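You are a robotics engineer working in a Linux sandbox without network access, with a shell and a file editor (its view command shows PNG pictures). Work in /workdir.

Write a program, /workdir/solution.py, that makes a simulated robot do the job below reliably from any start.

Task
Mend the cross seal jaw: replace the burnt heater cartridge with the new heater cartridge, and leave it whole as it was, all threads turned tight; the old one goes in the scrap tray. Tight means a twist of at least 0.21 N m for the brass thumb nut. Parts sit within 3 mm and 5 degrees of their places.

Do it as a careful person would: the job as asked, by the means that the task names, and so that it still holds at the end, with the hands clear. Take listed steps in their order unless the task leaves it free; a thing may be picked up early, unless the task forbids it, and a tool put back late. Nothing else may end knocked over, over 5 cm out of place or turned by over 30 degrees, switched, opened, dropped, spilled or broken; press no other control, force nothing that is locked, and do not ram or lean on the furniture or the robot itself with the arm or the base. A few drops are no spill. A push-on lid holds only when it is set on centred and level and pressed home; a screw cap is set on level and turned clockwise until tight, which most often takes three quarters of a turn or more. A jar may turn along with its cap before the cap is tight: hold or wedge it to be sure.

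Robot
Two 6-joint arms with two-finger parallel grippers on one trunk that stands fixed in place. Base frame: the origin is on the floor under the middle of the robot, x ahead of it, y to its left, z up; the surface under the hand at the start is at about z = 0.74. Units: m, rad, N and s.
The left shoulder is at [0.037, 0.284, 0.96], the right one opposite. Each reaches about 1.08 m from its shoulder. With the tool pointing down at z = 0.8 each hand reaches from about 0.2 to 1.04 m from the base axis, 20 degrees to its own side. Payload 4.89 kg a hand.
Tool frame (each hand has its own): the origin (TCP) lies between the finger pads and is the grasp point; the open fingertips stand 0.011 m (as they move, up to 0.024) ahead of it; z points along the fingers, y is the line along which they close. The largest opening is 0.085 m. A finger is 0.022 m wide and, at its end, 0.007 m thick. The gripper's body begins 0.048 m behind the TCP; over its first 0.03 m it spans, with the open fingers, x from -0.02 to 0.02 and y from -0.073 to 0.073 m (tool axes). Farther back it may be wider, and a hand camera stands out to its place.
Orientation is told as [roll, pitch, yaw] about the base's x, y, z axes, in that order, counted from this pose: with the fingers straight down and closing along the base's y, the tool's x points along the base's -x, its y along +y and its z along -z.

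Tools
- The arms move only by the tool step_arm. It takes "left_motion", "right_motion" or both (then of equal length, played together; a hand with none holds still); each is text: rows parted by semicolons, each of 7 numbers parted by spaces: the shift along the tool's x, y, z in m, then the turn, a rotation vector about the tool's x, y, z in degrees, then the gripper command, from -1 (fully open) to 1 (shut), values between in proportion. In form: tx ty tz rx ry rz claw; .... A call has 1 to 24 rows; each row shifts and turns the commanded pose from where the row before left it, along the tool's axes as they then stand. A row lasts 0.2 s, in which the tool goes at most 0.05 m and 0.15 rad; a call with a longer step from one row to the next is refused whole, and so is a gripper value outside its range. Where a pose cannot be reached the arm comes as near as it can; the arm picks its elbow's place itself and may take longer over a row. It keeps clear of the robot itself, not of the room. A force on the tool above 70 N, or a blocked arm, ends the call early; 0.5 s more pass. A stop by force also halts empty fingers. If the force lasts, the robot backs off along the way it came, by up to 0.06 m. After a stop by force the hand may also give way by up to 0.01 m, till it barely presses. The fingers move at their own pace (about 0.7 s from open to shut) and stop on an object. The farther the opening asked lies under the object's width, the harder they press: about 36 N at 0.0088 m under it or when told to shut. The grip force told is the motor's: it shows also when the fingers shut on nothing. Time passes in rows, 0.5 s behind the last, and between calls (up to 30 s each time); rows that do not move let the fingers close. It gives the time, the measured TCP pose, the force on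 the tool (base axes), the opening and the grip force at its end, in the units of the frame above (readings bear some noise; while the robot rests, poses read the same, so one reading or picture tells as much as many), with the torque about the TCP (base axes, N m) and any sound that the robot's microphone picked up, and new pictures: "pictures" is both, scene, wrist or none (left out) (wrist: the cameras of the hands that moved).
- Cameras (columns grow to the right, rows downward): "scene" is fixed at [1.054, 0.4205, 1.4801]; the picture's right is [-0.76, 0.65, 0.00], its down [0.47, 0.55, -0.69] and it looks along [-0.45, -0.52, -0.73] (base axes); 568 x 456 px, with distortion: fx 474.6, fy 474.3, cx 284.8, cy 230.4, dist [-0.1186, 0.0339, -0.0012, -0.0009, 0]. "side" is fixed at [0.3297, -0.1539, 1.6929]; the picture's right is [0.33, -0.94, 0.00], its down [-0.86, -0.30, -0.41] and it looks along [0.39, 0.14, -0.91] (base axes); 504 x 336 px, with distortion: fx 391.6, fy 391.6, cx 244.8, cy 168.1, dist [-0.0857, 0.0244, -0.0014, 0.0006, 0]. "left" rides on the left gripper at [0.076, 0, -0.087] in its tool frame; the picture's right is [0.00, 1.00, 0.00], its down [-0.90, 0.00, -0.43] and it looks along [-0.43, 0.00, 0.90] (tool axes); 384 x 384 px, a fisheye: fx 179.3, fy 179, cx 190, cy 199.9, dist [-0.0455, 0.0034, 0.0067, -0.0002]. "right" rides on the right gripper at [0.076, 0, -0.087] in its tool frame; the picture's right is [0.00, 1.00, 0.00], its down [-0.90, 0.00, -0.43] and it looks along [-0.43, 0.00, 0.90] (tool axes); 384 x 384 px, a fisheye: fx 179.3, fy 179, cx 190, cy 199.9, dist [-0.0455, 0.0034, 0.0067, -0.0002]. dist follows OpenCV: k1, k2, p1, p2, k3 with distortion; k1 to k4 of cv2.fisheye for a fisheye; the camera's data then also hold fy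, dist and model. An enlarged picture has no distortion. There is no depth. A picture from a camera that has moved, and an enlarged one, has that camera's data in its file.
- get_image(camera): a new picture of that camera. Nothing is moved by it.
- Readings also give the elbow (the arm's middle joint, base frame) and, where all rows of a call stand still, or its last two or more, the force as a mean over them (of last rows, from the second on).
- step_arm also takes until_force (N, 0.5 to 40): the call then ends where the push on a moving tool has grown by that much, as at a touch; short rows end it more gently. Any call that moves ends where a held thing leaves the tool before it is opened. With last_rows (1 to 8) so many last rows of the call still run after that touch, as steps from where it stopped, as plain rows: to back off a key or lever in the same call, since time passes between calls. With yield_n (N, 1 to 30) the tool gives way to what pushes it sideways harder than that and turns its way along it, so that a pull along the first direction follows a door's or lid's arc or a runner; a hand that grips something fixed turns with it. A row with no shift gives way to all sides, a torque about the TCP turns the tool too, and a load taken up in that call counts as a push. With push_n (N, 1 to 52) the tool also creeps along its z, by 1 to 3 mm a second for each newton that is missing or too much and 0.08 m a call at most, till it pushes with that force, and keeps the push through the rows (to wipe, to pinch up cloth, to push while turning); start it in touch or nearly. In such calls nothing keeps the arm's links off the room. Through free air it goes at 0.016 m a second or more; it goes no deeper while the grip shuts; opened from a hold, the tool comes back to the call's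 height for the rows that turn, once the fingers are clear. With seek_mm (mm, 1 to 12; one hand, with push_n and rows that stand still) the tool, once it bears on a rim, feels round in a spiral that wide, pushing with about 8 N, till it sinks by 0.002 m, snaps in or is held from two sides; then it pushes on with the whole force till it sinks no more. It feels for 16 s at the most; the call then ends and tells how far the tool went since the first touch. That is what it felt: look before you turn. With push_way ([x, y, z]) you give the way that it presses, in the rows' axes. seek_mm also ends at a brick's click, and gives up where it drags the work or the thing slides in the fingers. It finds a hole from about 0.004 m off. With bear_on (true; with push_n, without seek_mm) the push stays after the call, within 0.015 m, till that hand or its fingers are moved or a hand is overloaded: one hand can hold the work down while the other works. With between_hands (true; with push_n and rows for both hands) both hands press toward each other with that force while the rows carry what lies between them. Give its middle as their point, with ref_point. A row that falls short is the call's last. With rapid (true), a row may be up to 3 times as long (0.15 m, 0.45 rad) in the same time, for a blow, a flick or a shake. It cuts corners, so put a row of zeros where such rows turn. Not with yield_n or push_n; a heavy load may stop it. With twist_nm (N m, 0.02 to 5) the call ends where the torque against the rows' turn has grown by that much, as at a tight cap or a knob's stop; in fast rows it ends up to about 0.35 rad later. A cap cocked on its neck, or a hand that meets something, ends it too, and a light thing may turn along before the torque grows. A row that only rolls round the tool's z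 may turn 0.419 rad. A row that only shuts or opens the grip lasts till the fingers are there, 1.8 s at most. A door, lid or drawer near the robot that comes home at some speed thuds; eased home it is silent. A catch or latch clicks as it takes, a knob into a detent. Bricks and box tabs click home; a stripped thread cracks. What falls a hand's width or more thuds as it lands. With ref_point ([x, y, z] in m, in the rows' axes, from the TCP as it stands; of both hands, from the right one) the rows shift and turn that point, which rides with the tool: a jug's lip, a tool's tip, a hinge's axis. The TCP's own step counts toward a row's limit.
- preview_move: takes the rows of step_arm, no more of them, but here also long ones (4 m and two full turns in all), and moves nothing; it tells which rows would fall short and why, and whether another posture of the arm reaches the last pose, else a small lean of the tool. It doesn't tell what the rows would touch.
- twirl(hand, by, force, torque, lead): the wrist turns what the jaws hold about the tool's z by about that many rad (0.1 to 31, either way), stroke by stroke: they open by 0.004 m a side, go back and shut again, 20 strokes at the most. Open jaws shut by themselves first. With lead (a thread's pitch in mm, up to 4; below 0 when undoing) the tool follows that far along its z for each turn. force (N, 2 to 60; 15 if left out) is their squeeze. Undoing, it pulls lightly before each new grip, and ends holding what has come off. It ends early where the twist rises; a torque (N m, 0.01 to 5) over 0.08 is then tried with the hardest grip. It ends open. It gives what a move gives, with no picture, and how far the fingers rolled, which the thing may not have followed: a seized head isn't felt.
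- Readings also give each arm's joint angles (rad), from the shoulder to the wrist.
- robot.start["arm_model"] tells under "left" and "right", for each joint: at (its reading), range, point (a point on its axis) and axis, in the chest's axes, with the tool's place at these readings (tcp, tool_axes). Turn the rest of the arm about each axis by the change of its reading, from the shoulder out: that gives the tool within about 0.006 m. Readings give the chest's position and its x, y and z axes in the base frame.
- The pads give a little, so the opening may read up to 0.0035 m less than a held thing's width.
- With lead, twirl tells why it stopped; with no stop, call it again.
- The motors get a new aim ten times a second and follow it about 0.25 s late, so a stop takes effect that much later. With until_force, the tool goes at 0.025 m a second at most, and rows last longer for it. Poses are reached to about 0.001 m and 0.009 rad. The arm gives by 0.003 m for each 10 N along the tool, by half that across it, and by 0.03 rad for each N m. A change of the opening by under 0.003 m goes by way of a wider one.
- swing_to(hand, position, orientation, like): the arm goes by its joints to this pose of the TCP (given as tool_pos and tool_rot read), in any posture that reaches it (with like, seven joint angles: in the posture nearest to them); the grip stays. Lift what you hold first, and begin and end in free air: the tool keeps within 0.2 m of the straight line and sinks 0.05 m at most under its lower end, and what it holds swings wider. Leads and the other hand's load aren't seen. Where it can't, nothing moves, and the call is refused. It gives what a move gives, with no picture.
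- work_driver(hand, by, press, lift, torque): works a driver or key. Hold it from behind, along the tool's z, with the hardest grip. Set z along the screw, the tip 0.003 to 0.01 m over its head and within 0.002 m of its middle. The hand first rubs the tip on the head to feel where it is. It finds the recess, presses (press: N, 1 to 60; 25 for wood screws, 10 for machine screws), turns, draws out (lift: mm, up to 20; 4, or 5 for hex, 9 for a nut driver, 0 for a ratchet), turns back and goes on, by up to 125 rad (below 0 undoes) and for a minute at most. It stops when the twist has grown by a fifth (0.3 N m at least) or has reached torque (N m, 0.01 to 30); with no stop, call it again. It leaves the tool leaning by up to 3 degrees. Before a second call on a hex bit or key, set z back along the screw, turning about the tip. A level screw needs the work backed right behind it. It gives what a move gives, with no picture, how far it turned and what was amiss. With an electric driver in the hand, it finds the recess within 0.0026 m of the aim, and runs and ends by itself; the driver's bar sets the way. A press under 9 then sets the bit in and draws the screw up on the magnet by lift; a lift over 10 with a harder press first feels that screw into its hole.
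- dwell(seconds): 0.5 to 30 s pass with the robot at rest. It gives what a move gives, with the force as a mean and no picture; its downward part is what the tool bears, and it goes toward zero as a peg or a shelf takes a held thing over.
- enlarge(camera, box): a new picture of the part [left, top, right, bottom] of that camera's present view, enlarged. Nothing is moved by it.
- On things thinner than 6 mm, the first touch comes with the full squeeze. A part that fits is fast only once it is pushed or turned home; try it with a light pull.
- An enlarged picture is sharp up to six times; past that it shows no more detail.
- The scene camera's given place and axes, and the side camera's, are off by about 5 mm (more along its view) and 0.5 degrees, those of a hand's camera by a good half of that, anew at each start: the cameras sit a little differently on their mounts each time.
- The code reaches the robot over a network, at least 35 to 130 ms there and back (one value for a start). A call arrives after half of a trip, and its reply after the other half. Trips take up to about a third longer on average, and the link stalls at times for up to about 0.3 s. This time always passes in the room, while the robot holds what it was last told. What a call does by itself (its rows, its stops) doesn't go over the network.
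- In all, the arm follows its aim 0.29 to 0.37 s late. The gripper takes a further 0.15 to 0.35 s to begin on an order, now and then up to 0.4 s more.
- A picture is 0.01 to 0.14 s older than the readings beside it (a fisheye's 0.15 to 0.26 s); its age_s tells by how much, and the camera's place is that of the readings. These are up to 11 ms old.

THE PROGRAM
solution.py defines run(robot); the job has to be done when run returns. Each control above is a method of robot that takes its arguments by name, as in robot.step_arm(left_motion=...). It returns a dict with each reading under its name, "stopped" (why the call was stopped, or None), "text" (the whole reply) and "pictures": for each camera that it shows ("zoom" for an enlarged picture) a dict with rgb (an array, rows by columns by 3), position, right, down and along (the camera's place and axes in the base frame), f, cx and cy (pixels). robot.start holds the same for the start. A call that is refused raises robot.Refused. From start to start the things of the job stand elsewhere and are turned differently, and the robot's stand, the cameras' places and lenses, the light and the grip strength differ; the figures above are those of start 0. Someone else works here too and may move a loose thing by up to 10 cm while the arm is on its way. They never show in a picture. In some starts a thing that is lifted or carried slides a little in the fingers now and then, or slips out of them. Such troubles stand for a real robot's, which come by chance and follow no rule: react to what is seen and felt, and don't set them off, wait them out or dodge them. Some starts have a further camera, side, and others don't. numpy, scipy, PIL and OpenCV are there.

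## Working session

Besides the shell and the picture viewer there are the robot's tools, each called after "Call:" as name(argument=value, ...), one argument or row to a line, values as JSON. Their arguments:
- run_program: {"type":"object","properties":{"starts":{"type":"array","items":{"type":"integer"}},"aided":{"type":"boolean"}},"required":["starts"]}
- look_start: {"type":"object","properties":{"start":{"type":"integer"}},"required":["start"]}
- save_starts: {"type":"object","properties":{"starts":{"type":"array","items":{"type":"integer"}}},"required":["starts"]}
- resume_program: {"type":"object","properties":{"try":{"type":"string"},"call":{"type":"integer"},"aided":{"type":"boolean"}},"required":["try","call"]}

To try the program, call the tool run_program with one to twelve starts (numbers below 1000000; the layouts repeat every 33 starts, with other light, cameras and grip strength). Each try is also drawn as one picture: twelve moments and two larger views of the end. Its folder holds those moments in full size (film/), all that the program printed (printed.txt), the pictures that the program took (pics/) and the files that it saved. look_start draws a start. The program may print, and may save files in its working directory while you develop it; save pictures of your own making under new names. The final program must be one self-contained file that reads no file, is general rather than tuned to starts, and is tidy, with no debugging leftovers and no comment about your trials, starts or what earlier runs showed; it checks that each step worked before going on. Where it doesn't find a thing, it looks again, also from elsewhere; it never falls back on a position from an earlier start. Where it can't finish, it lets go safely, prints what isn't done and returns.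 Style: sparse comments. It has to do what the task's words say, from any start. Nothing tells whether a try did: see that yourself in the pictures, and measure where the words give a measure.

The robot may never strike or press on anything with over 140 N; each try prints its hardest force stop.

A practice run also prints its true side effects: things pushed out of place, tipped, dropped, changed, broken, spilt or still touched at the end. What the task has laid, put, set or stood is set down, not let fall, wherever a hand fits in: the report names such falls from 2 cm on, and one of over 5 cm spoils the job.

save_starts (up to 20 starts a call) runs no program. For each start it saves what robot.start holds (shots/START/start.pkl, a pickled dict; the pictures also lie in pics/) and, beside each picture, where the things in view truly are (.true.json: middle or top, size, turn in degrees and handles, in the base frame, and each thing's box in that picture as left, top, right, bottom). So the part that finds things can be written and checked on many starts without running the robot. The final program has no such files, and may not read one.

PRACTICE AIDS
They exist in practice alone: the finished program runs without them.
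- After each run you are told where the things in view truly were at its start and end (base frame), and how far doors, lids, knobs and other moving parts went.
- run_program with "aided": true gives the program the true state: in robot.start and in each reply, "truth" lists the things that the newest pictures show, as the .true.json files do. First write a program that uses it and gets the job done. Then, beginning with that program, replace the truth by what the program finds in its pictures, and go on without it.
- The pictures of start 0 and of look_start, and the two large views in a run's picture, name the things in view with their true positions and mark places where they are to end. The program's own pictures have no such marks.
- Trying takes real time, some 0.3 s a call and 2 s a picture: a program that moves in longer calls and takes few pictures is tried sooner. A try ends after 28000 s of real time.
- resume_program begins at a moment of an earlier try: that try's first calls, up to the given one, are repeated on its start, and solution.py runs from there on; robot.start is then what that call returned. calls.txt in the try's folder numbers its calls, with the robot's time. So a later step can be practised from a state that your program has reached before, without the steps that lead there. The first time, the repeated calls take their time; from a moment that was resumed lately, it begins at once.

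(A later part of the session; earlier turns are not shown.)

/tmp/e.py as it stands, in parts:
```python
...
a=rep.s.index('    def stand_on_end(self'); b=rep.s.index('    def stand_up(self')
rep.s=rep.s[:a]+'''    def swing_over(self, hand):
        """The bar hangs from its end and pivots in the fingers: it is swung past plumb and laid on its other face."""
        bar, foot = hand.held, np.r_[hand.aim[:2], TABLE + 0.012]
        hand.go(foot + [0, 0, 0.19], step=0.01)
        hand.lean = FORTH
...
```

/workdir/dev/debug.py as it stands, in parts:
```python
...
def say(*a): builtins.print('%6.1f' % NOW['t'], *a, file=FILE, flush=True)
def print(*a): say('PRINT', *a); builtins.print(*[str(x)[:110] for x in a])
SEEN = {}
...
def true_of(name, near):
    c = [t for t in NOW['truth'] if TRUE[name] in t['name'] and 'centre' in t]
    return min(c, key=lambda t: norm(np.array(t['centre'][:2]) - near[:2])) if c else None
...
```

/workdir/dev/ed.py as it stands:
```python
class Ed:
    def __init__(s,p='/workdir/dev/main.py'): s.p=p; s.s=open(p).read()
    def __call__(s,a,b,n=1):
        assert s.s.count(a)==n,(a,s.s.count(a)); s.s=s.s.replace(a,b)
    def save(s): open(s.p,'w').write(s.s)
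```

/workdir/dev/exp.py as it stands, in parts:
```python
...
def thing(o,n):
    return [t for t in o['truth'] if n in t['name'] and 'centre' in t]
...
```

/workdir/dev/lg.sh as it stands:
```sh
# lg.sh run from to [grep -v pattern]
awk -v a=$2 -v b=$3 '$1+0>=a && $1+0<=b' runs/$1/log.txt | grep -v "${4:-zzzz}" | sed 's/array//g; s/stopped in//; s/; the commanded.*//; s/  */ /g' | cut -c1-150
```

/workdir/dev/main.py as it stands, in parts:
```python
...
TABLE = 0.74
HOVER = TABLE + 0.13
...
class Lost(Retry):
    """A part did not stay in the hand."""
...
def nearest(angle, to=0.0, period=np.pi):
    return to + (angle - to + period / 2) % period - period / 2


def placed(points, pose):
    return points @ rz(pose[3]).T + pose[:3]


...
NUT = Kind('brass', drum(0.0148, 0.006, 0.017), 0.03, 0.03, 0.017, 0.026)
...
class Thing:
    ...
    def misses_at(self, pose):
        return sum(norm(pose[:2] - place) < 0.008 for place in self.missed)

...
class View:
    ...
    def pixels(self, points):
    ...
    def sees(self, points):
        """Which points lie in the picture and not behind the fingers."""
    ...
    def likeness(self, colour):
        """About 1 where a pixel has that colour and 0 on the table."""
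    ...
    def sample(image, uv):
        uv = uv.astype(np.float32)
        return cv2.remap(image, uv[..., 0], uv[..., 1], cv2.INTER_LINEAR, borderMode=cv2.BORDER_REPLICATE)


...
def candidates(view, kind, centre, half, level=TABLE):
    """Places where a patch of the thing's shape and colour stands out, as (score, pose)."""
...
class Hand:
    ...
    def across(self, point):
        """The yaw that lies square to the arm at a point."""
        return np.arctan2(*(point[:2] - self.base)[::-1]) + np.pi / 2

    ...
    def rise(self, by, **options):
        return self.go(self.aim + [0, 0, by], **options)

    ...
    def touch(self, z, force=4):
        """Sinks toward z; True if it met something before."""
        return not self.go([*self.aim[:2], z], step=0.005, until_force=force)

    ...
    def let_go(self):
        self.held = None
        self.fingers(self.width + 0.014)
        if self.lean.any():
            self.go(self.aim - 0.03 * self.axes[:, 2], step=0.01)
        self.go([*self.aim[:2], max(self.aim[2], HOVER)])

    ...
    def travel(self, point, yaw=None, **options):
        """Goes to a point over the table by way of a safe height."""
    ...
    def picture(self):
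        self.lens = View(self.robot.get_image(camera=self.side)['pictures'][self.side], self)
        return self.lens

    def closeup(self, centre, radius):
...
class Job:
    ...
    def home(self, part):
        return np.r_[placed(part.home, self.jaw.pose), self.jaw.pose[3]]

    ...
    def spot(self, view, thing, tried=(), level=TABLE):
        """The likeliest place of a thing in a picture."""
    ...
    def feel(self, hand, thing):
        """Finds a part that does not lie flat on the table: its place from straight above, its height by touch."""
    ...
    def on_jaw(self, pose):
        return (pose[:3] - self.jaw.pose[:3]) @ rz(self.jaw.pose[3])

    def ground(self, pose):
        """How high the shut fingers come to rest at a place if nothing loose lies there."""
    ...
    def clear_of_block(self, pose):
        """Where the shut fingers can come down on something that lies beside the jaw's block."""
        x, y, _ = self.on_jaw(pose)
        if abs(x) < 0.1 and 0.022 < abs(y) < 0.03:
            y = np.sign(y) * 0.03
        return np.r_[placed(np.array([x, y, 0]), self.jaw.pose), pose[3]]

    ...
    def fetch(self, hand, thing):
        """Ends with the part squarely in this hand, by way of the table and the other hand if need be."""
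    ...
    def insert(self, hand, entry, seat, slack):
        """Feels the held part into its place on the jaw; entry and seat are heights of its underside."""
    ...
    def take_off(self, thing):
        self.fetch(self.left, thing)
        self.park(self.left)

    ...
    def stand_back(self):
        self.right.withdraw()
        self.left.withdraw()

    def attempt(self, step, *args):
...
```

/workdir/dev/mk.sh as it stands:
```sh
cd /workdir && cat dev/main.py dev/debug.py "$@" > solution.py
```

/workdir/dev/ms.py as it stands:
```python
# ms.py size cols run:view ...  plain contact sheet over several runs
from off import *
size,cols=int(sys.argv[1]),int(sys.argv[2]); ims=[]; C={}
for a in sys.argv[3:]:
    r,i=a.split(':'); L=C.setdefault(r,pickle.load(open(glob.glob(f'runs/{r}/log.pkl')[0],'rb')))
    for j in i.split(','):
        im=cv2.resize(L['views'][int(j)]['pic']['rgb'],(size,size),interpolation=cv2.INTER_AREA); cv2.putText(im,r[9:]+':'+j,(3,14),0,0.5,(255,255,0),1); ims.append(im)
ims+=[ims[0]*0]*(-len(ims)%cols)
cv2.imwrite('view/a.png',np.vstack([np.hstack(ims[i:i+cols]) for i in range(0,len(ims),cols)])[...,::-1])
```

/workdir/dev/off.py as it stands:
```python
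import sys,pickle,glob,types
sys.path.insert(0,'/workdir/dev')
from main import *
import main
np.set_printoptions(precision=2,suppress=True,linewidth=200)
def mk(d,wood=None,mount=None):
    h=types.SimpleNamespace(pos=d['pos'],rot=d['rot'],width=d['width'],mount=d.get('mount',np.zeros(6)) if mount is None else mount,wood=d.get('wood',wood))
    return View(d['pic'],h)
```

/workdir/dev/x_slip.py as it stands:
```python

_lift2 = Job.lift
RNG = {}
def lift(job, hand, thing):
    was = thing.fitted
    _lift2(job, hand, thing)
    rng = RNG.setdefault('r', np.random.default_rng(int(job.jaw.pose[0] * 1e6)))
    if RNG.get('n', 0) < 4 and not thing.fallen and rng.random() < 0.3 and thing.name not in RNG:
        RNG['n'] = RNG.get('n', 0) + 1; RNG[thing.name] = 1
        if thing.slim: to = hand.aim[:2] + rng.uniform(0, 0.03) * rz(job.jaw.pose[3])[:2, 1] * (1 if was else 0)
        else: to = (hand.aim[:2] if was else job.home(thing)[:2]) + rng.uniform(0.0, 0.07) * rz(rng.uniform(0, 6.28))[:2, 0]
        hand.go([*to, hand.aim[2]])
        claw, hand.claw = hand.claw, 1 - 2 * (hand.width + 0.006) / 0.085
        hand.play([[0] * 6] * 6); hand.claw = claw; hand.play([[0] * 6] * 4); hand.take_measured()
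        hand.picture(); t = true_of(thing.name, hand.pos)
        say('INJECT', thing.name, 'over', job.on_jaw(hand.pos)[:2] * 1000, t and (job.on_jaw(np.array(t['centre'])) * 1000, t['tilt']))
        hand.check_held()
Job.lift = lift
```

View /workdir/view/a.png

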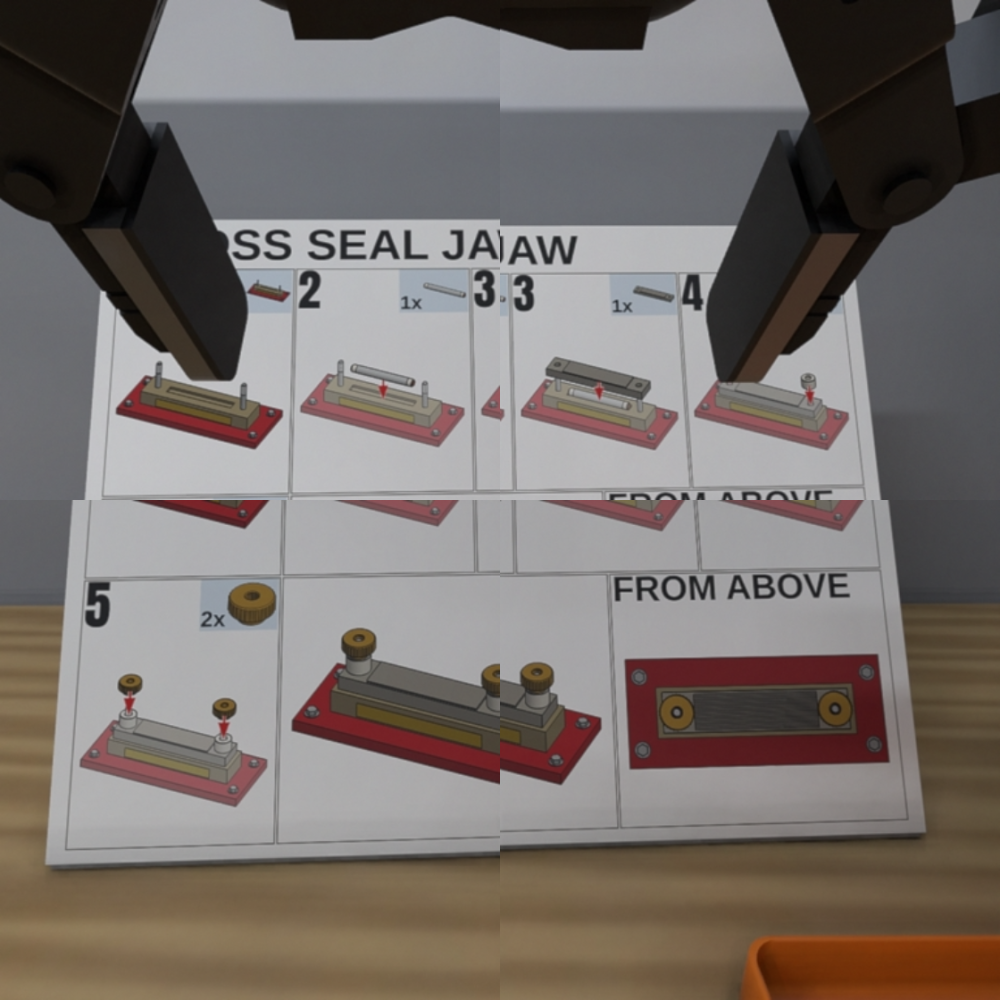

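```bash
cd /workdir; sed -i 's/rng.random() < 0.3/rng.random() < 0.45/; s/ \* 1e6)/ * 1e7)/' dev/x_slip.py; sh dev/mk.sh dev/x_slip.py
```

```text
(no output)
```

Call:
run_program(
  starts=[991,993,997,1002,1003,1005],
  aided=true,
)

```text
start 991: the program ran to its end; ended at 1563 s after 897 calls; force stops 1, the hardest at 70 N; side effects: none; picture: runs/038_start991/film.png
truly, at the start (base frame, m): spare jaw block middle [0.878, 0.053, 0.78], turned -88.0 degrees; new heater cartridge middle [0.841, 0.251, 0.746], turned 32.0 degrees; ribbed crimp bar middle [0.878, 0.053, 0.784], turned -88.0 degrees; ceramic bush middle [0.875, 0.121, 0.798], turned -88.0 degrees; ceramic bush middle [0.881, -0.015, 0.798], turned -88.0 degrees; brass thumb nut middle [0.875, 0.121, 0.814], turned -88.0 degrees; brass thumb nut middle [0.881, -0.015, 0.814], turned -88.0 degrees; scrap tray top [0.945, -0.25, 0.744], turned -90.0 degrees
truly, at the end (base frame, m): spare jaw block middle [0.873, 0.056, 0.78], turned -88.0 degrees; new heater cartridge middle [0.874, 0.055, 0.779], turned 92.0 degrees; ribbed crimp bar middle [0.874, 0.056, 0.784], turned -88.0 degrees; ceramic bush middle [0.871, 0.124, 0.798], turned -87.0 degrees; ceramic bush middle [0.877, -0.012, 0.798], turned -19.0 degrees; brass thumb nut middle [0.87, 0.124, 0.814], turned 100.0 degrees; brass thumb nut middle [0.876, -0.012, 0.814], turned -133.0 degrees; burnt heater cartridge middle [0.949, -0.245, 0.75], turned 90.0 degrees; scrap tray top [0.945, -0.25, 0.744], turned -90.0 degrees
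the thumb nut slipped out of the fingers; trying again
the new cartridge slipped out of the fingers; trying again
the new cartridge does not sit right; trying again
the crimp bar slipped out of the fingers; trying again
the fingers missed the crimp bar; trying again
the ceramic bush slipped out of the fingers; trying again
Done: the new cartridge is in, both nuts are tight, the burnt one is in the scrap tray.

start 993: the program ran to its end; ended at 220 s after 122 calls; force stops 0; side effects: jaw nut on the floor; picture: runs/038_start993/film.png
truly, at the start (base frame, m): spare jaw block middle [0.673, 0.019, 0.78], turned -133.0 degrees; new heater cartridge middle [0.582, 0.231, 0.746], turned -167.0 degrees; ribbed crimp bar middle [0.673, 0.019, 0.784], turned -133.0 degrees; ceramic bush middle [0.719, 0.069, 0.798], turned -133.0 degrees; ceramic bush middle [0.627, -0.031, 0.798], turned -133.0 degrees; brass thumb nut middle [0.719, 0.069, 0.814], turned -133.0 degrees; brass thumb nut middle [0.627, -0.031, 0.814], turned -133.0 degrees; scrap tray top [0.795, -0.25, 0.744], turned -90.0 degrees; scrap tray middle [0.795, -0.25, 0.756], turned -90.0 degrees
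truly, at the end (base frame, m): spare jaw block middle [0.673, 0.019, 0.78], turned -133.0 degrees; new heater cartridge middle [0.582, 0.231, 0.746], turned -167.0 degrees; ribbed crimp bar middle [0.673, 0.019, 0.784], turned -133.0 degrees; ceramic bush middle [0.719, 0.069, 0.798], turned -133.0 degrees; ceramic bush middle [0.627, -0.032, 0.798], turned -129.0 degrees; brass thumb nut middle [0.719, 0.069, 0.814], turned -133.0 degrees; brass thumb nut middle [-0.82, 1.382, 0.015], turned -74.0 degrees; scrap tray top [0.795, -0.25, 0.744], turned -90.0 degrees
the thumb nut slipped out of the fingers; trying again
the fingers missed the thumb nut; trying again
Stopped: the thumb nut was not found. Not done: take off the thumb nut; take off the thumb nut; take off the c

start 997: the program ran to its end; ended at 222 s after 116 calls; force stops 0; side effects: none; picture: runs/038_start997/film.png
truly, at the start (base frame, m): spare jaw block middle [0.876, 0.131, 0.78], turned -84.0 degrees; new heater cartridge middle [0.74, 0.071, 0.746], turned 77.0 degrees; ribbed crimp bar middle [0.876, 0.131, 0.784], turned -84.0 degrees; ceramic bush middle [0.868, 0.199, 0.798], turned -84.0 degrees; ceramic bush middle [0.884, 0.064, 0.798], turned -84.0 degrees; brass thumb nut middle [0.868, 0.199, 0.814], turned -84.0 degrees; brass thumb nut middle [0.884, 0.064, 0.814], turned -84.0 degrees; scrap tray top [0.845, -0.2, 0.744], turned -90.0 degrees; scrap tray middle [0.845, -0.2, 0.756], turned -90.0 degrees
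truly, at the end (base frame, m): spare jaw block middle [0.876, 0.131, 0.78], turned -84.0 degrees; new heater cartridge middle [0.74, 0.071, 0.746], turned 77.0 degrees; ribbed crimp bar middle [0.876, 0.131, 0.784], turned -84.0 degrees; ceramic bush middle [0.868, 0.199, 0.798], turned -83.0 degrees; ceramic bush middle [0.884, 0.064, 0.798], turned -84.0 degrees; brass thumb nut middle [0.859, 0.155, 0.801], turned -142.0 degrees; brass thumb nut middle [0.884, 0.064, 0.814], turned -83.0 degrees; scrap tray top [0.845, -0.2, 0.744], turned -90.0 degrees
the thumb nut slipped out of the fingers; trying again
Stopped: the thumb nut was not found. Not done: take off the thumb nut; take off the thumb nut; take off the c

start 1002: the program ran to its end; ended at 754 s after 470 calls; force stops 0; side effects: jaw bush broken; picture: runs/038_start1002/film.png
truly, at the start (base frame, m): spare jaw block middle [0.603, 0.077, 0.78], turned -65.0 degrees; new heater cartridge middle [0.846, 0.16, 0.746], turned 127.0 degrees; ribbed crimp bar middle [0.603, 0.077, 0.784], turned -65.0 degrees; ceramic bush middle [0.574, 0.138, 0.798], turned -65.0 degrees; ceramic bush middle [0.632, 0.015, 0.798], turned -65.0 degrees; brass thumb nut middle [0.574, 0.138, 0.814], turned -65.0 degrees; brass thumb nut middle [0.632, 0.015, 0.814], turned -65.0 degrees; scrap tray top [0.825, -0.02, 0.744], turned 133.0 degrees
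truly, at the end (base frame, m): spare jaw block middle [0.603, 0.077, 0.78], turned -65.0 degrees; new heater cartridge middle [0.603, 0.077, 0.778], turned 116.0 degrees; ribbed crimp bar middle [0.603, 0.076, 0.784], turned -65.0 degrees; ceramic bush middle [0.574, 0.138, 0.798], turned -144.0 degrees; brass thumb nut middle [0.526, 0.23, 0.748], turned 58.0 degrees; brass thumb nut middle [0.679, -0.077, 0.748], turned 66.0 degrees; burnt heater cartridge middle [0.822, -0.021, 0.75], turned -47.0 degrees; scrap tray top [0.825, -0.02, 0.744], turned 133.0 degrees
the crimp bar slipped out of the fingers; trying again
the ceramic bush slipped out of the fingers; trying again
Stopped: the ceramic bush was not found. Not done: fit the ceramic bush; fit the thumb nut; fit the thumb nut;

start 1003: the program ran to its end; ended at 1274 s after 728 calls; force stops 0; side effects: none; picture: runs/038_start1003/film.png
truly, at the start (base frame, m): spare jaw block middle [0.743, -0.024, 0.78], turned -56.0 degrees; new heater cartridge middle [0.865, 0.228, 0.746], turned -69.0 degrees; ribbed crimp bar middle [0.743, -0.024, 0.784], turned -56.0 degrees; ceramic bush middle [0.705, 0.033, 0.798], turned -56.0 degrees; ceramic bush middle [0.781, -0.08, 0.798], turned -56.0 degrees; brass thumb nut middle [0.705, 0.033, 0.814], turned -56.0 degrees; brass thumb nut middle [0.781, -0.08, 0.814], turned -56.0 degrees; scrap tray top [0.845, -0.25, 0.744], turned -90.0 degrees; scrap tray middle [0.845, -0.25, 0.756], turned -90.0 degrees
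truly, at the end (base frame, m): spare jaw block middle [0.743, -0.024, 0.78], turned -56.0 degrees; new heater cartridge middle [0.744, -0.024, 0.779], turned -56.0 degrees; ribbed crimp bar middle [0.743, -0.023, 0.784], turned 124.0 degrees; ceramic bush middle [0.705, 0.032, 0.798], turned -124.0 degrees; ceramic bush middle [0.78, -0.081, 0.798], turned -113.0 degrees; brass thumb nut middle [0.705, 0.033, 0.814], turned 132.0 degrees; brass thumb nut middle [0.78, -0.08, 0.814], turned -149.0 degrees; burnt heater cartridge middle [0.845, -0.251, 0.75], turned 91.0 degrees; scrap tray top [0.845, -0.25, 0.744], turned -90.0 degrees
the ceramic bush slipped out of the fingers; trying again
the fingers missed the ceramic bush; trying again
the crimp bar slipped out of the fingers; trying again
the burnt cartridge slipped out of the fingers; trying again
the new cartridge slipped out of the fingers; trying again
Done: the new cartridge is in, both nuts are tight, the burnt one is in the scrap tray.

start 1005: the program ran to its end; ended at 1506 s after 876 calls; force stops 0; side effects: none; picture: runs/038_start1005/film.png
truly, at the start (base frame, m): spare jaw block middle [0.823, 0.143, 0.78], turned -90.0 degrees; new heater cartridge middle [0.937, 0.217, 0.746], turned -101.0 degrees; ribbed crimp bar middle [0.823, 0.143, 0.784], turned -90.0 degrees; ceramic bush middle [0.823, 0.211, 0.798], turned -90.0 degrees; ceramic bush middle [0.823, 0.075, 0.798], turned -90.0 degrees; brass thumb nut middle [0.823, 0.211, 0.814], turned -90.0 degrees; brass thumb nut middle [0.823, 0.075, 0.814], turned -90.0 degrees; scrap tray top [0.895, -0.2, 0.744], turned -90.0 degrees
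truly, at the end (base frame, m): spare jaw block middle [0.823, 0.143, 0.78], turned -90.0 degrees; new heater cartridge middle [0.824, 0.143, 0.779], turned -90.0 degrees; ribbed crimp bar middle [0.823, 0.143, 0.784], turned 90.0 degrees; ceramic bush middle [0.823, 0.212, 0.798], turned -90.0 degrees; ceramic bush middle [0.823, 0.076, 0.798], turned -90.0 degrees; brass thumb nut middle [0.823, 0.211, 0.814], turned 93.0 degrees; brass thumb nut middle [0.823, 0.075, 0.814], turned -122.0 degrees; burnt heater cartridge middle [0.894, -0.198, 0.75], turned 91.0 degrees; scrap tray top [0.894, -0.2, 0.744], turned -90.0 degrees
the thumb nut slipped out of the fingers; trying again
the ceramic bush slipped out of the fingers; trying again
the new cartridge slipped out of the fingers; trying again
the crimp bar slipped out of the fingers; trying again
the fingers missed the crimp bar; trying again
Done: the new cartridge is in, both nuts are tight, the burnt one is in the scrap tray.
```

```bash
cd /workdir; for s in 991 993 997 1002 1003 1005; do echo "## $s"; grep "INJECT\|SOUND\|force" runs/038_start$s/log.txt | sed 's/array//; s/; trying again//; s/  */ /g' | cut -c1-130 | head -12; done; sh dev/lg.sh 038_start997 150 230 | cut -c1-140; sh dev/lg.sh 038_start1002 655 720 | cut -c1-140
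```

```text
## 991
 201.6 INJECT thumb nut over [-35.6 50.7] (([-35.1, 111.4, 8. ]), 180)
 683.2 INJECT new cartridge over [179.1 -6.3] (([179.3, -5.9, 7. ]), 11)
 843.9 INJECT crimp bar over [-36.4 39. ] (([-28.8, 62.3, 15. ]), 27)
 992.9 STOP stopped in row 1 (left hand): the force on the tool passed its limit at 70 N (the readings are from after the stop); t
1139.5 INJECT ceramic bush over [-52.3 -18. ] (([-86.3, -67.6, 8. ]), 0)
## 993
 158.0 INJECT thumb nut over [-63.8 -5.8] (([67.8, -0.5, 74. ]), 0)
## 997
 164.2 INJECT thumb nut over [-51.6 -5.6] (([-25.8, -14.8, 61. ]), 180)
## 1002
 330.7 INJECT crimp bar over [-10.7 -7.4] (([ -9.5, -111.3, 8. ]), 0)
 579.1 INJECT ceramic bush over [-53.1 30.5] (([-54.8, 79.2, 8. ]), 0)
## 1003
 293.1 INJECT ceramic bush over [-77.1 -20.5] (([-72.6, -54.9, 10. ]), 90)
 540.0 INJECT crimp bar over [ -5.9 -29.5] None
 745.5 INJECT burnt cartridge over [ -41. -185.5] None
 813.3 INJECT new cartridge over [-139.7 240.9] None
## 1005
 160.7 INJECT thumb nut over [-19. -29.8] (([67.3, 0.4, 74. ]), 0)
 549.6 INJECT ceramic bush over [101.2 4.1] (([101.4, 4. , 22. ]), 0)
 826.4 INJECT new cartridge over [ 75.9 -114. ] (([ 75.1, -113.2, 7. ]), 22)
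 898.9 INJECT crimp bar over [-53.3 -30.7] (([-84. , -93.4, 8. ]), 180)
 156.9 fast False
 158.8 lifted thumb nut w 0.0297 off [ 0. 0. 26.2] in hand [-0.6 -0.1 19.2] tilt 0
 164.2 INJECT thumb nut over [-51.6 -5.6] (([-25.8, -14.8, 61. ]), 180)
 166.1 PRINT the thumb nut slipped out of the fingers; trying again
 171.0 see v18 thumb nut (0.859 0.173 5) q 0.36 moved 10.8 err [ 5.3 17.1] 0.0 tilt 180 REJECTED
 178.5 see v20 thumb nut (0.879 0.161 0) q 0.47 moved 13.7 err [-20.2 6.4] 0.0 tilt 180 REJECTED
 186.9 see v22 thumb nut (0.874 0.159 0) q 0.44 moved 14.3 err [-14.8 4. ] 0.0 tilt 180 REJECTED
 203.5 see v26 thumb nut (0.864 0.129 8) q 0.35 moved 10.7 err [ -5. -26.3] 0.0 tilt 180 REJECTED
 217.2 felt thumb nut None {'name': 'brass thumb nut', 'centre': [0.859, 0.155, 0.801], 'size': [0.03, 0.03, 0.017], 'yaw': -142.0, 'tilt': 
 217.2 PRINT Stopped: the thumb nut was not found. Not done: take off the thumb nut; take off the thumb nut; take off the ceramic bush; take
 217.2 == stand_back
 662.5 sink True dz -0.1 F [-0.7 0.5 4.5] in hand [ 0.2 -0.1 18.5] tilt 0
 666.2 == put_on ceramic bush
 668.7 see v49 ceramic bush (0.535 -0.030 -64) q 0.00 moved 0.0 err [-135.2 -106.9] 0.0 tilt 0 REJECTED
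 679.2 see v52 ceramic bush (0.635 0.007 0) q 0.49 moved 3.3 err [ -61.4 -131.4] 0.0 tilt 0 REJECTED
 695.9 see v56 ceramic bush (0.611 -0.021 0) q 0.14 moved 17.5 err [ -37.8 -158.7] 0.0 tilt 0 REJECTED
 698.8 see v57 ceramic bush (0.611 0.018 0) q 0.31 moved 6.5 err [ -37.3 -120.3] 0.0 tilt 0 REJECTED
 705.9 see v59 ceramic bush (0.655 0.018 0) q 0.65 moved 21.0 err [ -81.1 -119.9] 0.0 tilt 0 REJECTED
```

```bash
cd /workdir; sh dev/lg.sh 038_start1002 560 664 "shut" | cut -c1-140; python3 dev/ms.py 330 4 038_start1002:39,40,41,42,50,59 038_start997:20,28
```

```text
 560.9 see v39 ceramic bush (0.436 -0.078 0) q 1.00 moved 0.1 err [0.2 0.7] 0.0 tilt 0 
 572.7 lifted ceramic bush w 0.0216 off [-0.8 0. 26.2] in hand [-0.4 -0.2 17.5] tilt 1
 579.1 INJECT ceramic bush over [-53.1 30.5] (([-54.8, 79.2, 8. ]), 0)
 580.5 PRINT the ceramic bush slipped out of the fingers; trying again
 582.2 see v41 ceramic bush (0.594 0.134 0) q 0.53 moved 13.7 err [ 56.6 -25.8] 0.0 tilt 0 REJECTED
 589.4 see v43 ceramic bush (0.650 0.160 0) q 1.00 moved 1.1 err [0.6 0.1] 0.0 tilt 0 
 593.1 see v44 ceramic bush (0.650 0.160 0) q 1.00 moved 0.3 err [0.8 0.3] 0.0 tilt 0 
 613.4 lifted ceramic bush w 0.0216 off [-0.9 -0. 27.2] in hand [-0.6 -0.3 19. ] tilt 0
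 622.7 down True (0.675 0.170)
 624.4 see v45 ceramic bush (0.676 0.170 25) q 1.00 moved 0.3 err [0.5 0.3] 0.0 tilt 0 
 636.3 tap 0.7559 None F [-0.4 -0.1 -0.4]
 636.3 stood ceramic bush fallen False [676.4 170.1 740. 25.2] (([677., 170., 748.]), 0, -55.0)
 638.9 see v47 ceramic bush (0.676 0.170 25) q 1.00 moved 0.1 err [0.5 0.4] 0.0 tilt 0 
 650.9 lifted ceramic bush w 0.0216 off [ 0.4 0. 26.6] in hand [ 0.2 -0.3 18.4] tilt 0
 654.7 see v48 jaw (0.603 0.077 -64) q 0.97 moved 0.5 err [-0.4 -0. ] 0.2 tilt 0 
 662.5 sink True dz -0.1 F [-0.7 0.5 4.5] in hand [ 0.2 -0.1 18.5] tilt 0
```

View /workdir/view/a.png

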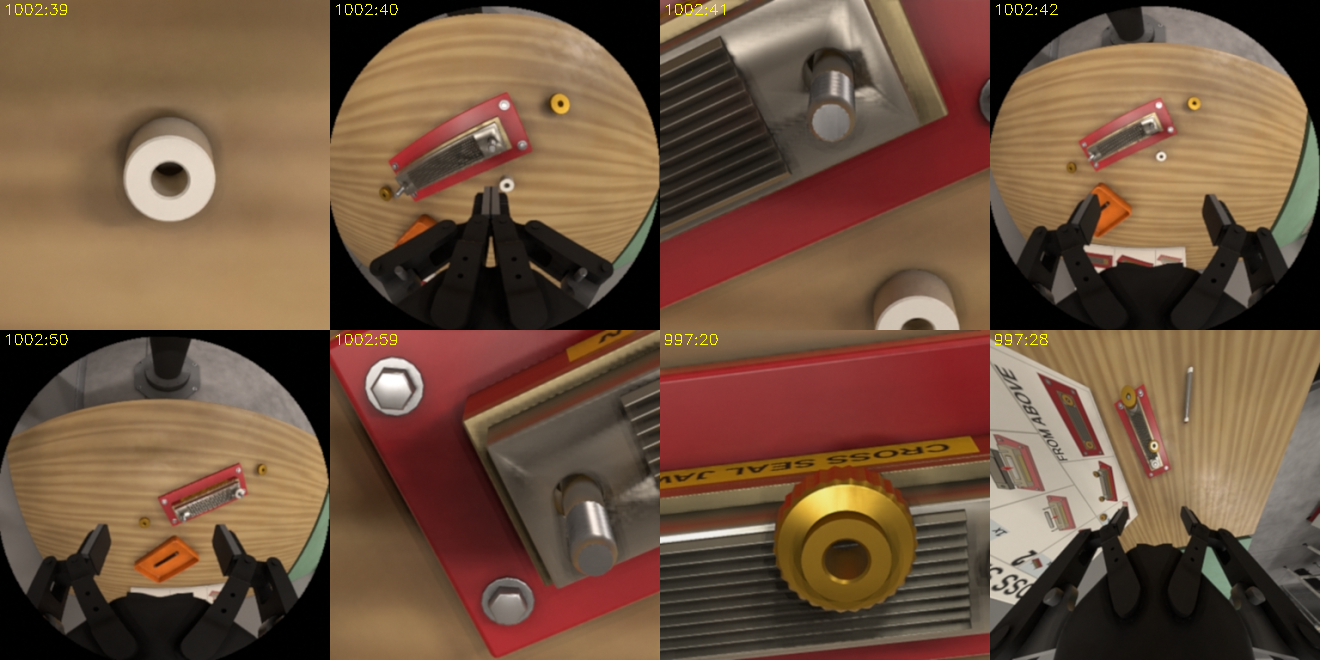

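```bash
cd /workdir; sh dev/lg.sh 038_start991 900 1030 "tap 0.784" | cut -c1-150; sh dev/lg.sh 038_start1005 900 1080 "tap 0.784\|REJ" | cut -c1-150 | head -12; cat > /tmp/t.py <<'E'
import sys; sys.path.insert(0,'/workdir/dev')
from off import *
L=pickle.load(open('runs/038_start997/log.pkl','rb'))
for i in range(27,len(L['views'])):
    d=L['views'][i]; v=mk(d)
    print(i,d['pos'],v.eye)
    for lv in (0.02,0.05):
        c=sorted(candidates(v,NUT,v.pos,0.45,TABLE+lv),key=lambda c:-c[0])[:4]
        print(lv,[(round(float(s),2),(p[:2]*1000).round()) for s,p in c])
E
python3 /tmp/t.py
```

```text
 905.3 see v58 crimp bar (0.853 0.091 88) q 0.00 moved 7.8 err [-52. -71.4] -4.4 tilt 27 REJECTED
 920.4 see v60 crimp bar (0.850 0.031 92) q 0.00 moved 2.1 err [ 14.6 -66.6] -0.4 tilt 27 REJECTED
 935.2 see v62 crimp bar (0.843 0.080 89) q 0.36 moved 10.5 err [-40.5 -61.2] -3.4 tilt 27 REJECTED
 956.4 see v65 crimp bar (0.868 0.064 85) q 0.00 moved 0.5 err [-24.7 -86.1] -7.4 tilt 27 REJECTED
 978.6 tap 0.7668 None F [-0.2 -1.1 0.1]
 978.6 felt crimp bar [781.9 40. 749.8 90. ] {'name': 'ribbed crimp bar', 'centre': [0.782, 0.039, 0.755], 'size': [0.16, 0.034, 0.017], 'yaw': -87.0,
 992.9 STOP row 1 (left hand): the force on the tool passed its limit at 70 N (the readings are from after the stop)
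 994.4 PRINT the fingers missed the crimp bar; trying again
 999.0 see v68 jaw (0.843 0.070 92) q 0.90 moved 0.5 err [ 0.8 -0.9] -0.6 tilt 0 
1025.5 see v69 crimp bar (0.770 0.039 90) q 0.97 moved 12.3 err [0.2 0.4] 0.1 tilt 0 
1028.3 see v70 crimp bar (0.770 0.039 90) q 0.97 moved 0.2 err [0.4 0.5] 0.1 tilt 0 
 900.5 PRINT the crimp bar slipped out of the fingers; trying again
 902.6 see v66 jaw (0.823 0.143 89) q 1.00 moved 0.6 err [-0.3 -0.3] -0.2 tilt 0 
 932.6 see v69 crimp bar (0.917 0.059 54) q 1.00 moved 0.6 err [-0.5 -0.1] 0.3 tilt 180 
 935.2 see v70 crimp bar (0.917 0.059 54) q 1.00 moved 0.1 err [-0.5 -0. ] 0.2 tilt 180 
 951.1 shut left [917.1 60. 768.5] 0.0349 [ 0. -0.2 0.4]
 956.2 lifted crimp bar w 0.0349 off [ 1.1 0. 28.4] in hand [ 0.9 -0.5 20. ] tilt 180
 968.3 down True (0.735 -0.025)
 970.0 see v71 crimp bar (0.737 -0.028 0) q 1.00 moved 1.7 
 981.4 tap 0.7511 None F [-1. 0.2 0.2]
 994.1 shut left [736.2 -27.9 766.5] 0.0341 [-0.3 0. 0.2]
 995.8 lifted crimp bar w 0.0341 off [-0.8 0. 26.5] in hand [-0.5 -0.4 18.5] tilt 180
1007.7 down True (0.615 0.305)
27 [0.56 0.15 1.05] [0.48 0.15 1.14]
0.02 []
0.05 []
28 [0.89 0.26 0.95] [0.87 0.18 1.04]
0.02 [(0.65, array([888.,  39.]))]
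0.05 [(0.79, array([885.,  54.]))]
29 [0.9  0.12 0.95] [0.86 0.05 1.04]
0.02 [(0.7, array([889.,  68.]))]
0.05 [(0.75, array([887.,  66.]))]
```

```bash
cd /workdir; cat > /tmp/t.py <<'E'
import sys; sys.path.insert(0,'/workdir/dev')
from off import *
L=pickle.load(open('runs/038_start997/log.pkl','rb'))
d=L['views'][28]; v=mk(d)
t=np.arange(-0.1,0.1,0.0005)
g=np.stack(np.meshgrid(0.865+t,0.155+t,[TABLE+0.032],indexing='ij'),-1)[:,:,0]
uv=v.pixels(g); s=v.sees(g)
ims=[v.sample(v.rgb,uv)]+[np.dstack([np.clip(v.sample(v.likeness(c),uv),0,1)*255]*3) for c in('brass','grey')]
ims[0]=ims[0]*(0.5+0.5*s[...,None])
cv2.imwrite('view/a.png',np.hstack(ims)[...,::-1]); print(v.wood,d['wood'])
E
python3 /tmp/t.py
```

```text
[155. 127.  87.] [174. 144. 102.][ WARN:0@0.615] global loadsave.cpp:1063 imwrite_ Unsupported depth image for selected encoder is fallbacked to CV_8U.
```

View /workdir/view/a.png

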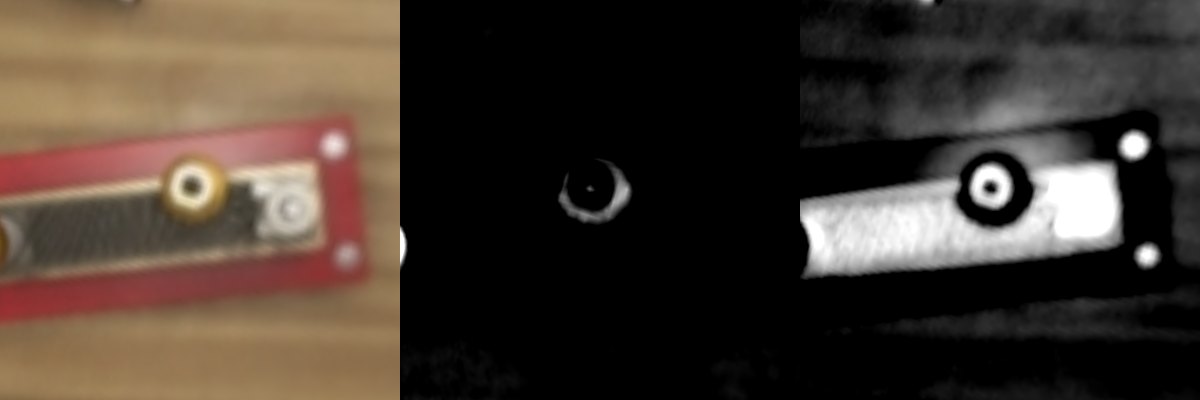

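```bash
cd /workdir/dev; cat > /tmp/e.py <<'E'
from ed import Ed
rep=Ed()
a=rep.s.index('    def feel(self'); b=rep.s.index('    def on_jaw(self')
rep.s=rep.s[:a]+'''    def feel(self, hand, thing):
        """Finds a part that does not lie flat on the table: its bearing in a picture, its height by touch."""
        tried = [place for place in thing.missed if thing.misses_at(place) > 2]
        level, height = TABLE + 0.02, thing.kind.height
        for turn in (0, -np.pi, -np.pi / 2) * 2:
            hand.travel([*thing.pose[:2], 0.95], hand.across(thing.pose) + turn, rest=4)
            view = hand.closeup(thing.pose[:3], 0.16)
            pose = self.spot(view, thing, tried, level)
            if pose is None:
                continue
            top = self.height(hand, self.clear_of_block(pose))
            if top > self.ground(self.clear_of_block(pose)) + 0.008:
                nearer = (view.eye[2] - top + 0.3 * height) / (view.eye[2] - level - 0.7 * height)
                return np.r_[view.eye[:2] + nearer * (pose[:2] - view.eye[:2]), max(top - height, TABLE), nearest(pose[3])]
            tried.append(pose)

'''+rep.s[b:]
rep('''fitted = [view.pixels(self.home(t)[:3]) for''','''fitted = [view.pixels(self.home(t)[:3] + [0, 0, 0.01]) for''')
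rep('''> 0.05 * view.pic['f']''','''> 0.065 * view.pic['f']''')
rep.save()
E
PYTHONPATH=.:$PYTHONPATH python3 /tmp/e.py; cat > x_lay.py <<'E'

def _run(robot):
    job = Job(robot); h = job.left
    job.attempt(job.find_tray); job.attempt(job.survey)
    rng = np.random.default_rng(int(job.jaw.pose[0] * 1e6))
    def lay(thing, local, yaw):
        if thing.fallen or thing.name + str(local) in SEEN: return job.take_off(thing)
        SEEN[thing.name + str(local)] = []
        job.fetch(h, thing)
        p = placed(np.array([*local, 0]), job.jaw.pose); h.travel([*p[:2], HOVER], nearest(job.jaw.pose[3] + yaw))
        h.touch(TABLE + 0.026, 3); h.rise(0.006); at = h.pos.copy(); h.let_go(); h.picture()
        t = true_of(thing.name, at); say('LAID', thing.name, local, t and (job.on_jaw(np.array(t['centre'])) * 1000, t['tilt']))
        thing.pose = np.r_[at[:2] + rng.normal(size=2) * 0.02, TABLE, nearest(h.yaw)]
        raise Lost(thing, 'was laid')
    s = rng.choice([-1, 1])
    job.attempt(lay, job.nuts[0], (rng.uniform(-0.03, 0.03), rng.uniform(-0.008, 0.008)), 0)
    job.attempt(lay, job.nuts[1], (rng.uniform(-0.06, 0.06), s * rng.uniform(0.038, 0.052)), np.pi / 2)
    job.attempt(lay, job.bushes[0], (rng.uniform(-0.06, 0.06), -s * rng.uniform(0.034, 0.04)), np.pi / 2)
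    job.attempt(lay, job.bushes[1], (rng.uniform(-0.03, 0.03), rng.uniform(-0.008, 0.008)), 0)
    job.stand_back()
E
sh mk.sh dev/x_lay.py
```

```text
(no output)
```

Call:
run_program(
  starts=[997,1002,1009],
  aided=true,
)

```text
start 997: the program ran to its end; ended at 1100 s after 625 calls; force stops 0; side effects: none; picture: runs/039_start997/film.png
truly, at the start (base frame, m): spare jaw block middle [0.876, 0.131, 0.78], turned -84.0 degrees; new heater cartridge middle [0.74, 0.071, 0.746], turned 77.0 degrees; ribbed crimp bar middle [0.876, 0.131, 0.784], turned -84.0 degrees; ceramic bush middle [0.868, 0.199, 0.798], turned -84.0 degrees; ceramic bush middle [0.884, 0.064, 0.798], turned -84.0 degrees; brass thumb nut middle [0.868, 0.199, 0.814], turned -84.0 degrees; brass thumb nut middle [0.884, 0.064, 0.814], turned -84.0 degrees; scrap tray top [0.845, -0.2, 0.744], turned -90.0 degrees; scrap tray middle [0.845, -0.2, 0.756], turned -90.0 degrees
truly, at the end (base frame, m): spare jaw block middle [0.876, 0.131, 0.78], turned -84.0 degrees; new heater cartridge middle [0.739, 0.069, 0.746], turned 77.0 degrees; ribbed crimp bar middle [0.876, 0.131, 0.784], turned -84.0 degrees; ceramic bush middle [0.86, 0.3, 0.748], turned 6.0 degrees; ceramic bush middle [0.757, 0.255, 0.748], turned -83.0 degrees; brass thumb nut middle [0.604, 0.32, 0.748], turned 35.0 degrees; brass thumb nut middle [0.766, 0.18, 0.748], turned -24.0 degrees; scrap tray top [0.845, -0.2, 0.744], turned -90.0 degrees
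the thumb nut was laid; trying again
the thumb nut slipped out of the fingers; trying again
the thumb nut slipped out of the fingers; trying again
the thumb nut was laid; trying again
the ceramic bush was laid; trying again
the ceramic bush was laid; trying again

start 1002: the program ran to its end; ended at 844 s after 497 calls; force stops 0; side effects: none; picture: runs/039_start1002/film.png
truly, at the start (base frame, m): spare jaw block middle [0.603, 0.077, 0.78], turned -65.0 degrees; new heater cartridge middle [0.846, 0.16, 0.746], turned 127.0 degrees; ribbed crimp bar middle [0.603, 0.077, 0.784], turned -65.0 degrees; ceramic bush middle [0.574, 0.138, 0.798], turned -65.0 degrees; ceramic bush middle [0.632, 0.015, 0.798], turned -65.0 degrees; brass thumb nut middle [0.574, 0.138, 0.814], turned -65.0 degrees; brass thumb nut middle [0.632, 0.015, 0.814], turned -65.0 degrees; scrap tray top [0.825, -0.02, 0.744], turned 133.0 degrees
truly, at the end (base frame, m): spare jaw block middle [0.603, 0.077, 0.78], turned -65.0 degrees; new heater cartridge middle [0.846, 0.16, 0.746], turned 127.0 degrees; ribbed crimp bar middle [0.603, 0.077, 0.784], turned -65.0 degrees; ceramic bush middle [0.69, -0.069, 0.748], turned 25.0 degrees; ceramic bush middle [0.501, 0.045, 0.748], turned -65.0 degrees; brass thumb nut middle [0.707, 0.111, 0.748], turned -80.0 degrees; brass thumb nut middle [0.7, 0.365, 0.748], turned 71.0 degrees; scrap tray top [0.825, -0.02, 0.744], turned 133.0 degrees
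the thumb nut was laid; trying again
the thumb nut was laid; trying again
the ceramic bush was laid; trying again
the ceramic bush was laid; trying again

start 1009: the program ran to its end; ended at 861 s after 476 calls; force stops 0; side effects: none; picture: runs/039_start1009/film.png
truly, at the start (base frame, m): spare jaw block middle [0.795, 0.112, 0.78], turned -46.0 degrees; new heater cartridge middle [0.795, 0.34, 0.746], turned 102.0 degrees; ribbed crimp bar middle [0.795, 0.112, 0.784], turned -46.0 degrees; ceramic bush middle [0.747, 0.161, 0.798], turned -46.0 degrees; ceramic bush middle [0.842, 0.063, 0.798], turned -46.0 degrees; brass thumb nut middle [0.747, 0.161, 0.814], turned -46.0 degrees; brass thumb nut middle [0.842, 0.063, 0.814], turned -46.0 degrees; scrap tray top [0.895, -0.2, 0.744], turned -90.0 degrees; scrap tray middle [0.895, -0.2, 0.756], turned -90.0 degrees
truly, at the end (base frame, m): spare jaw block middle [0.794, 0.112, 0.78], turned -46.0 degrees; new heater cartridge middle [0.795, 0.34, 0.746], turned 102.0 degrees; ribbed crimp bar middle [0.794, 0.112, 0.784], turned -46.0 degrees; ceramic bush middle [0.781, 0.176, 0.762], turned 45.0 degrees; ceramic bush middle [0.842, 0.063, 0.798], turned -46.0 degrees; brass thumb nut middle [0.736, 0.021, 0.748], turned -34.0 degrees; brass thumb nut middle [0.605, 0.369, 0.748], turned 67.0 degrees; scrap tray top [0.895, -0.2, 0.744], turned -90.0 degrees; scrap tray middle [0.895, -0.2, 0.756], turned -90.0 degrees; jaw leaflet middle [1.165, 0.024, 0.873], turned -78.0 degrees
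the thumb nut was laid; trying again
the thumb nut was laid; trying again
the ceramic bush was laid; trying again
CRASH <run_path>.Failed: the ceramic bush was not found
```

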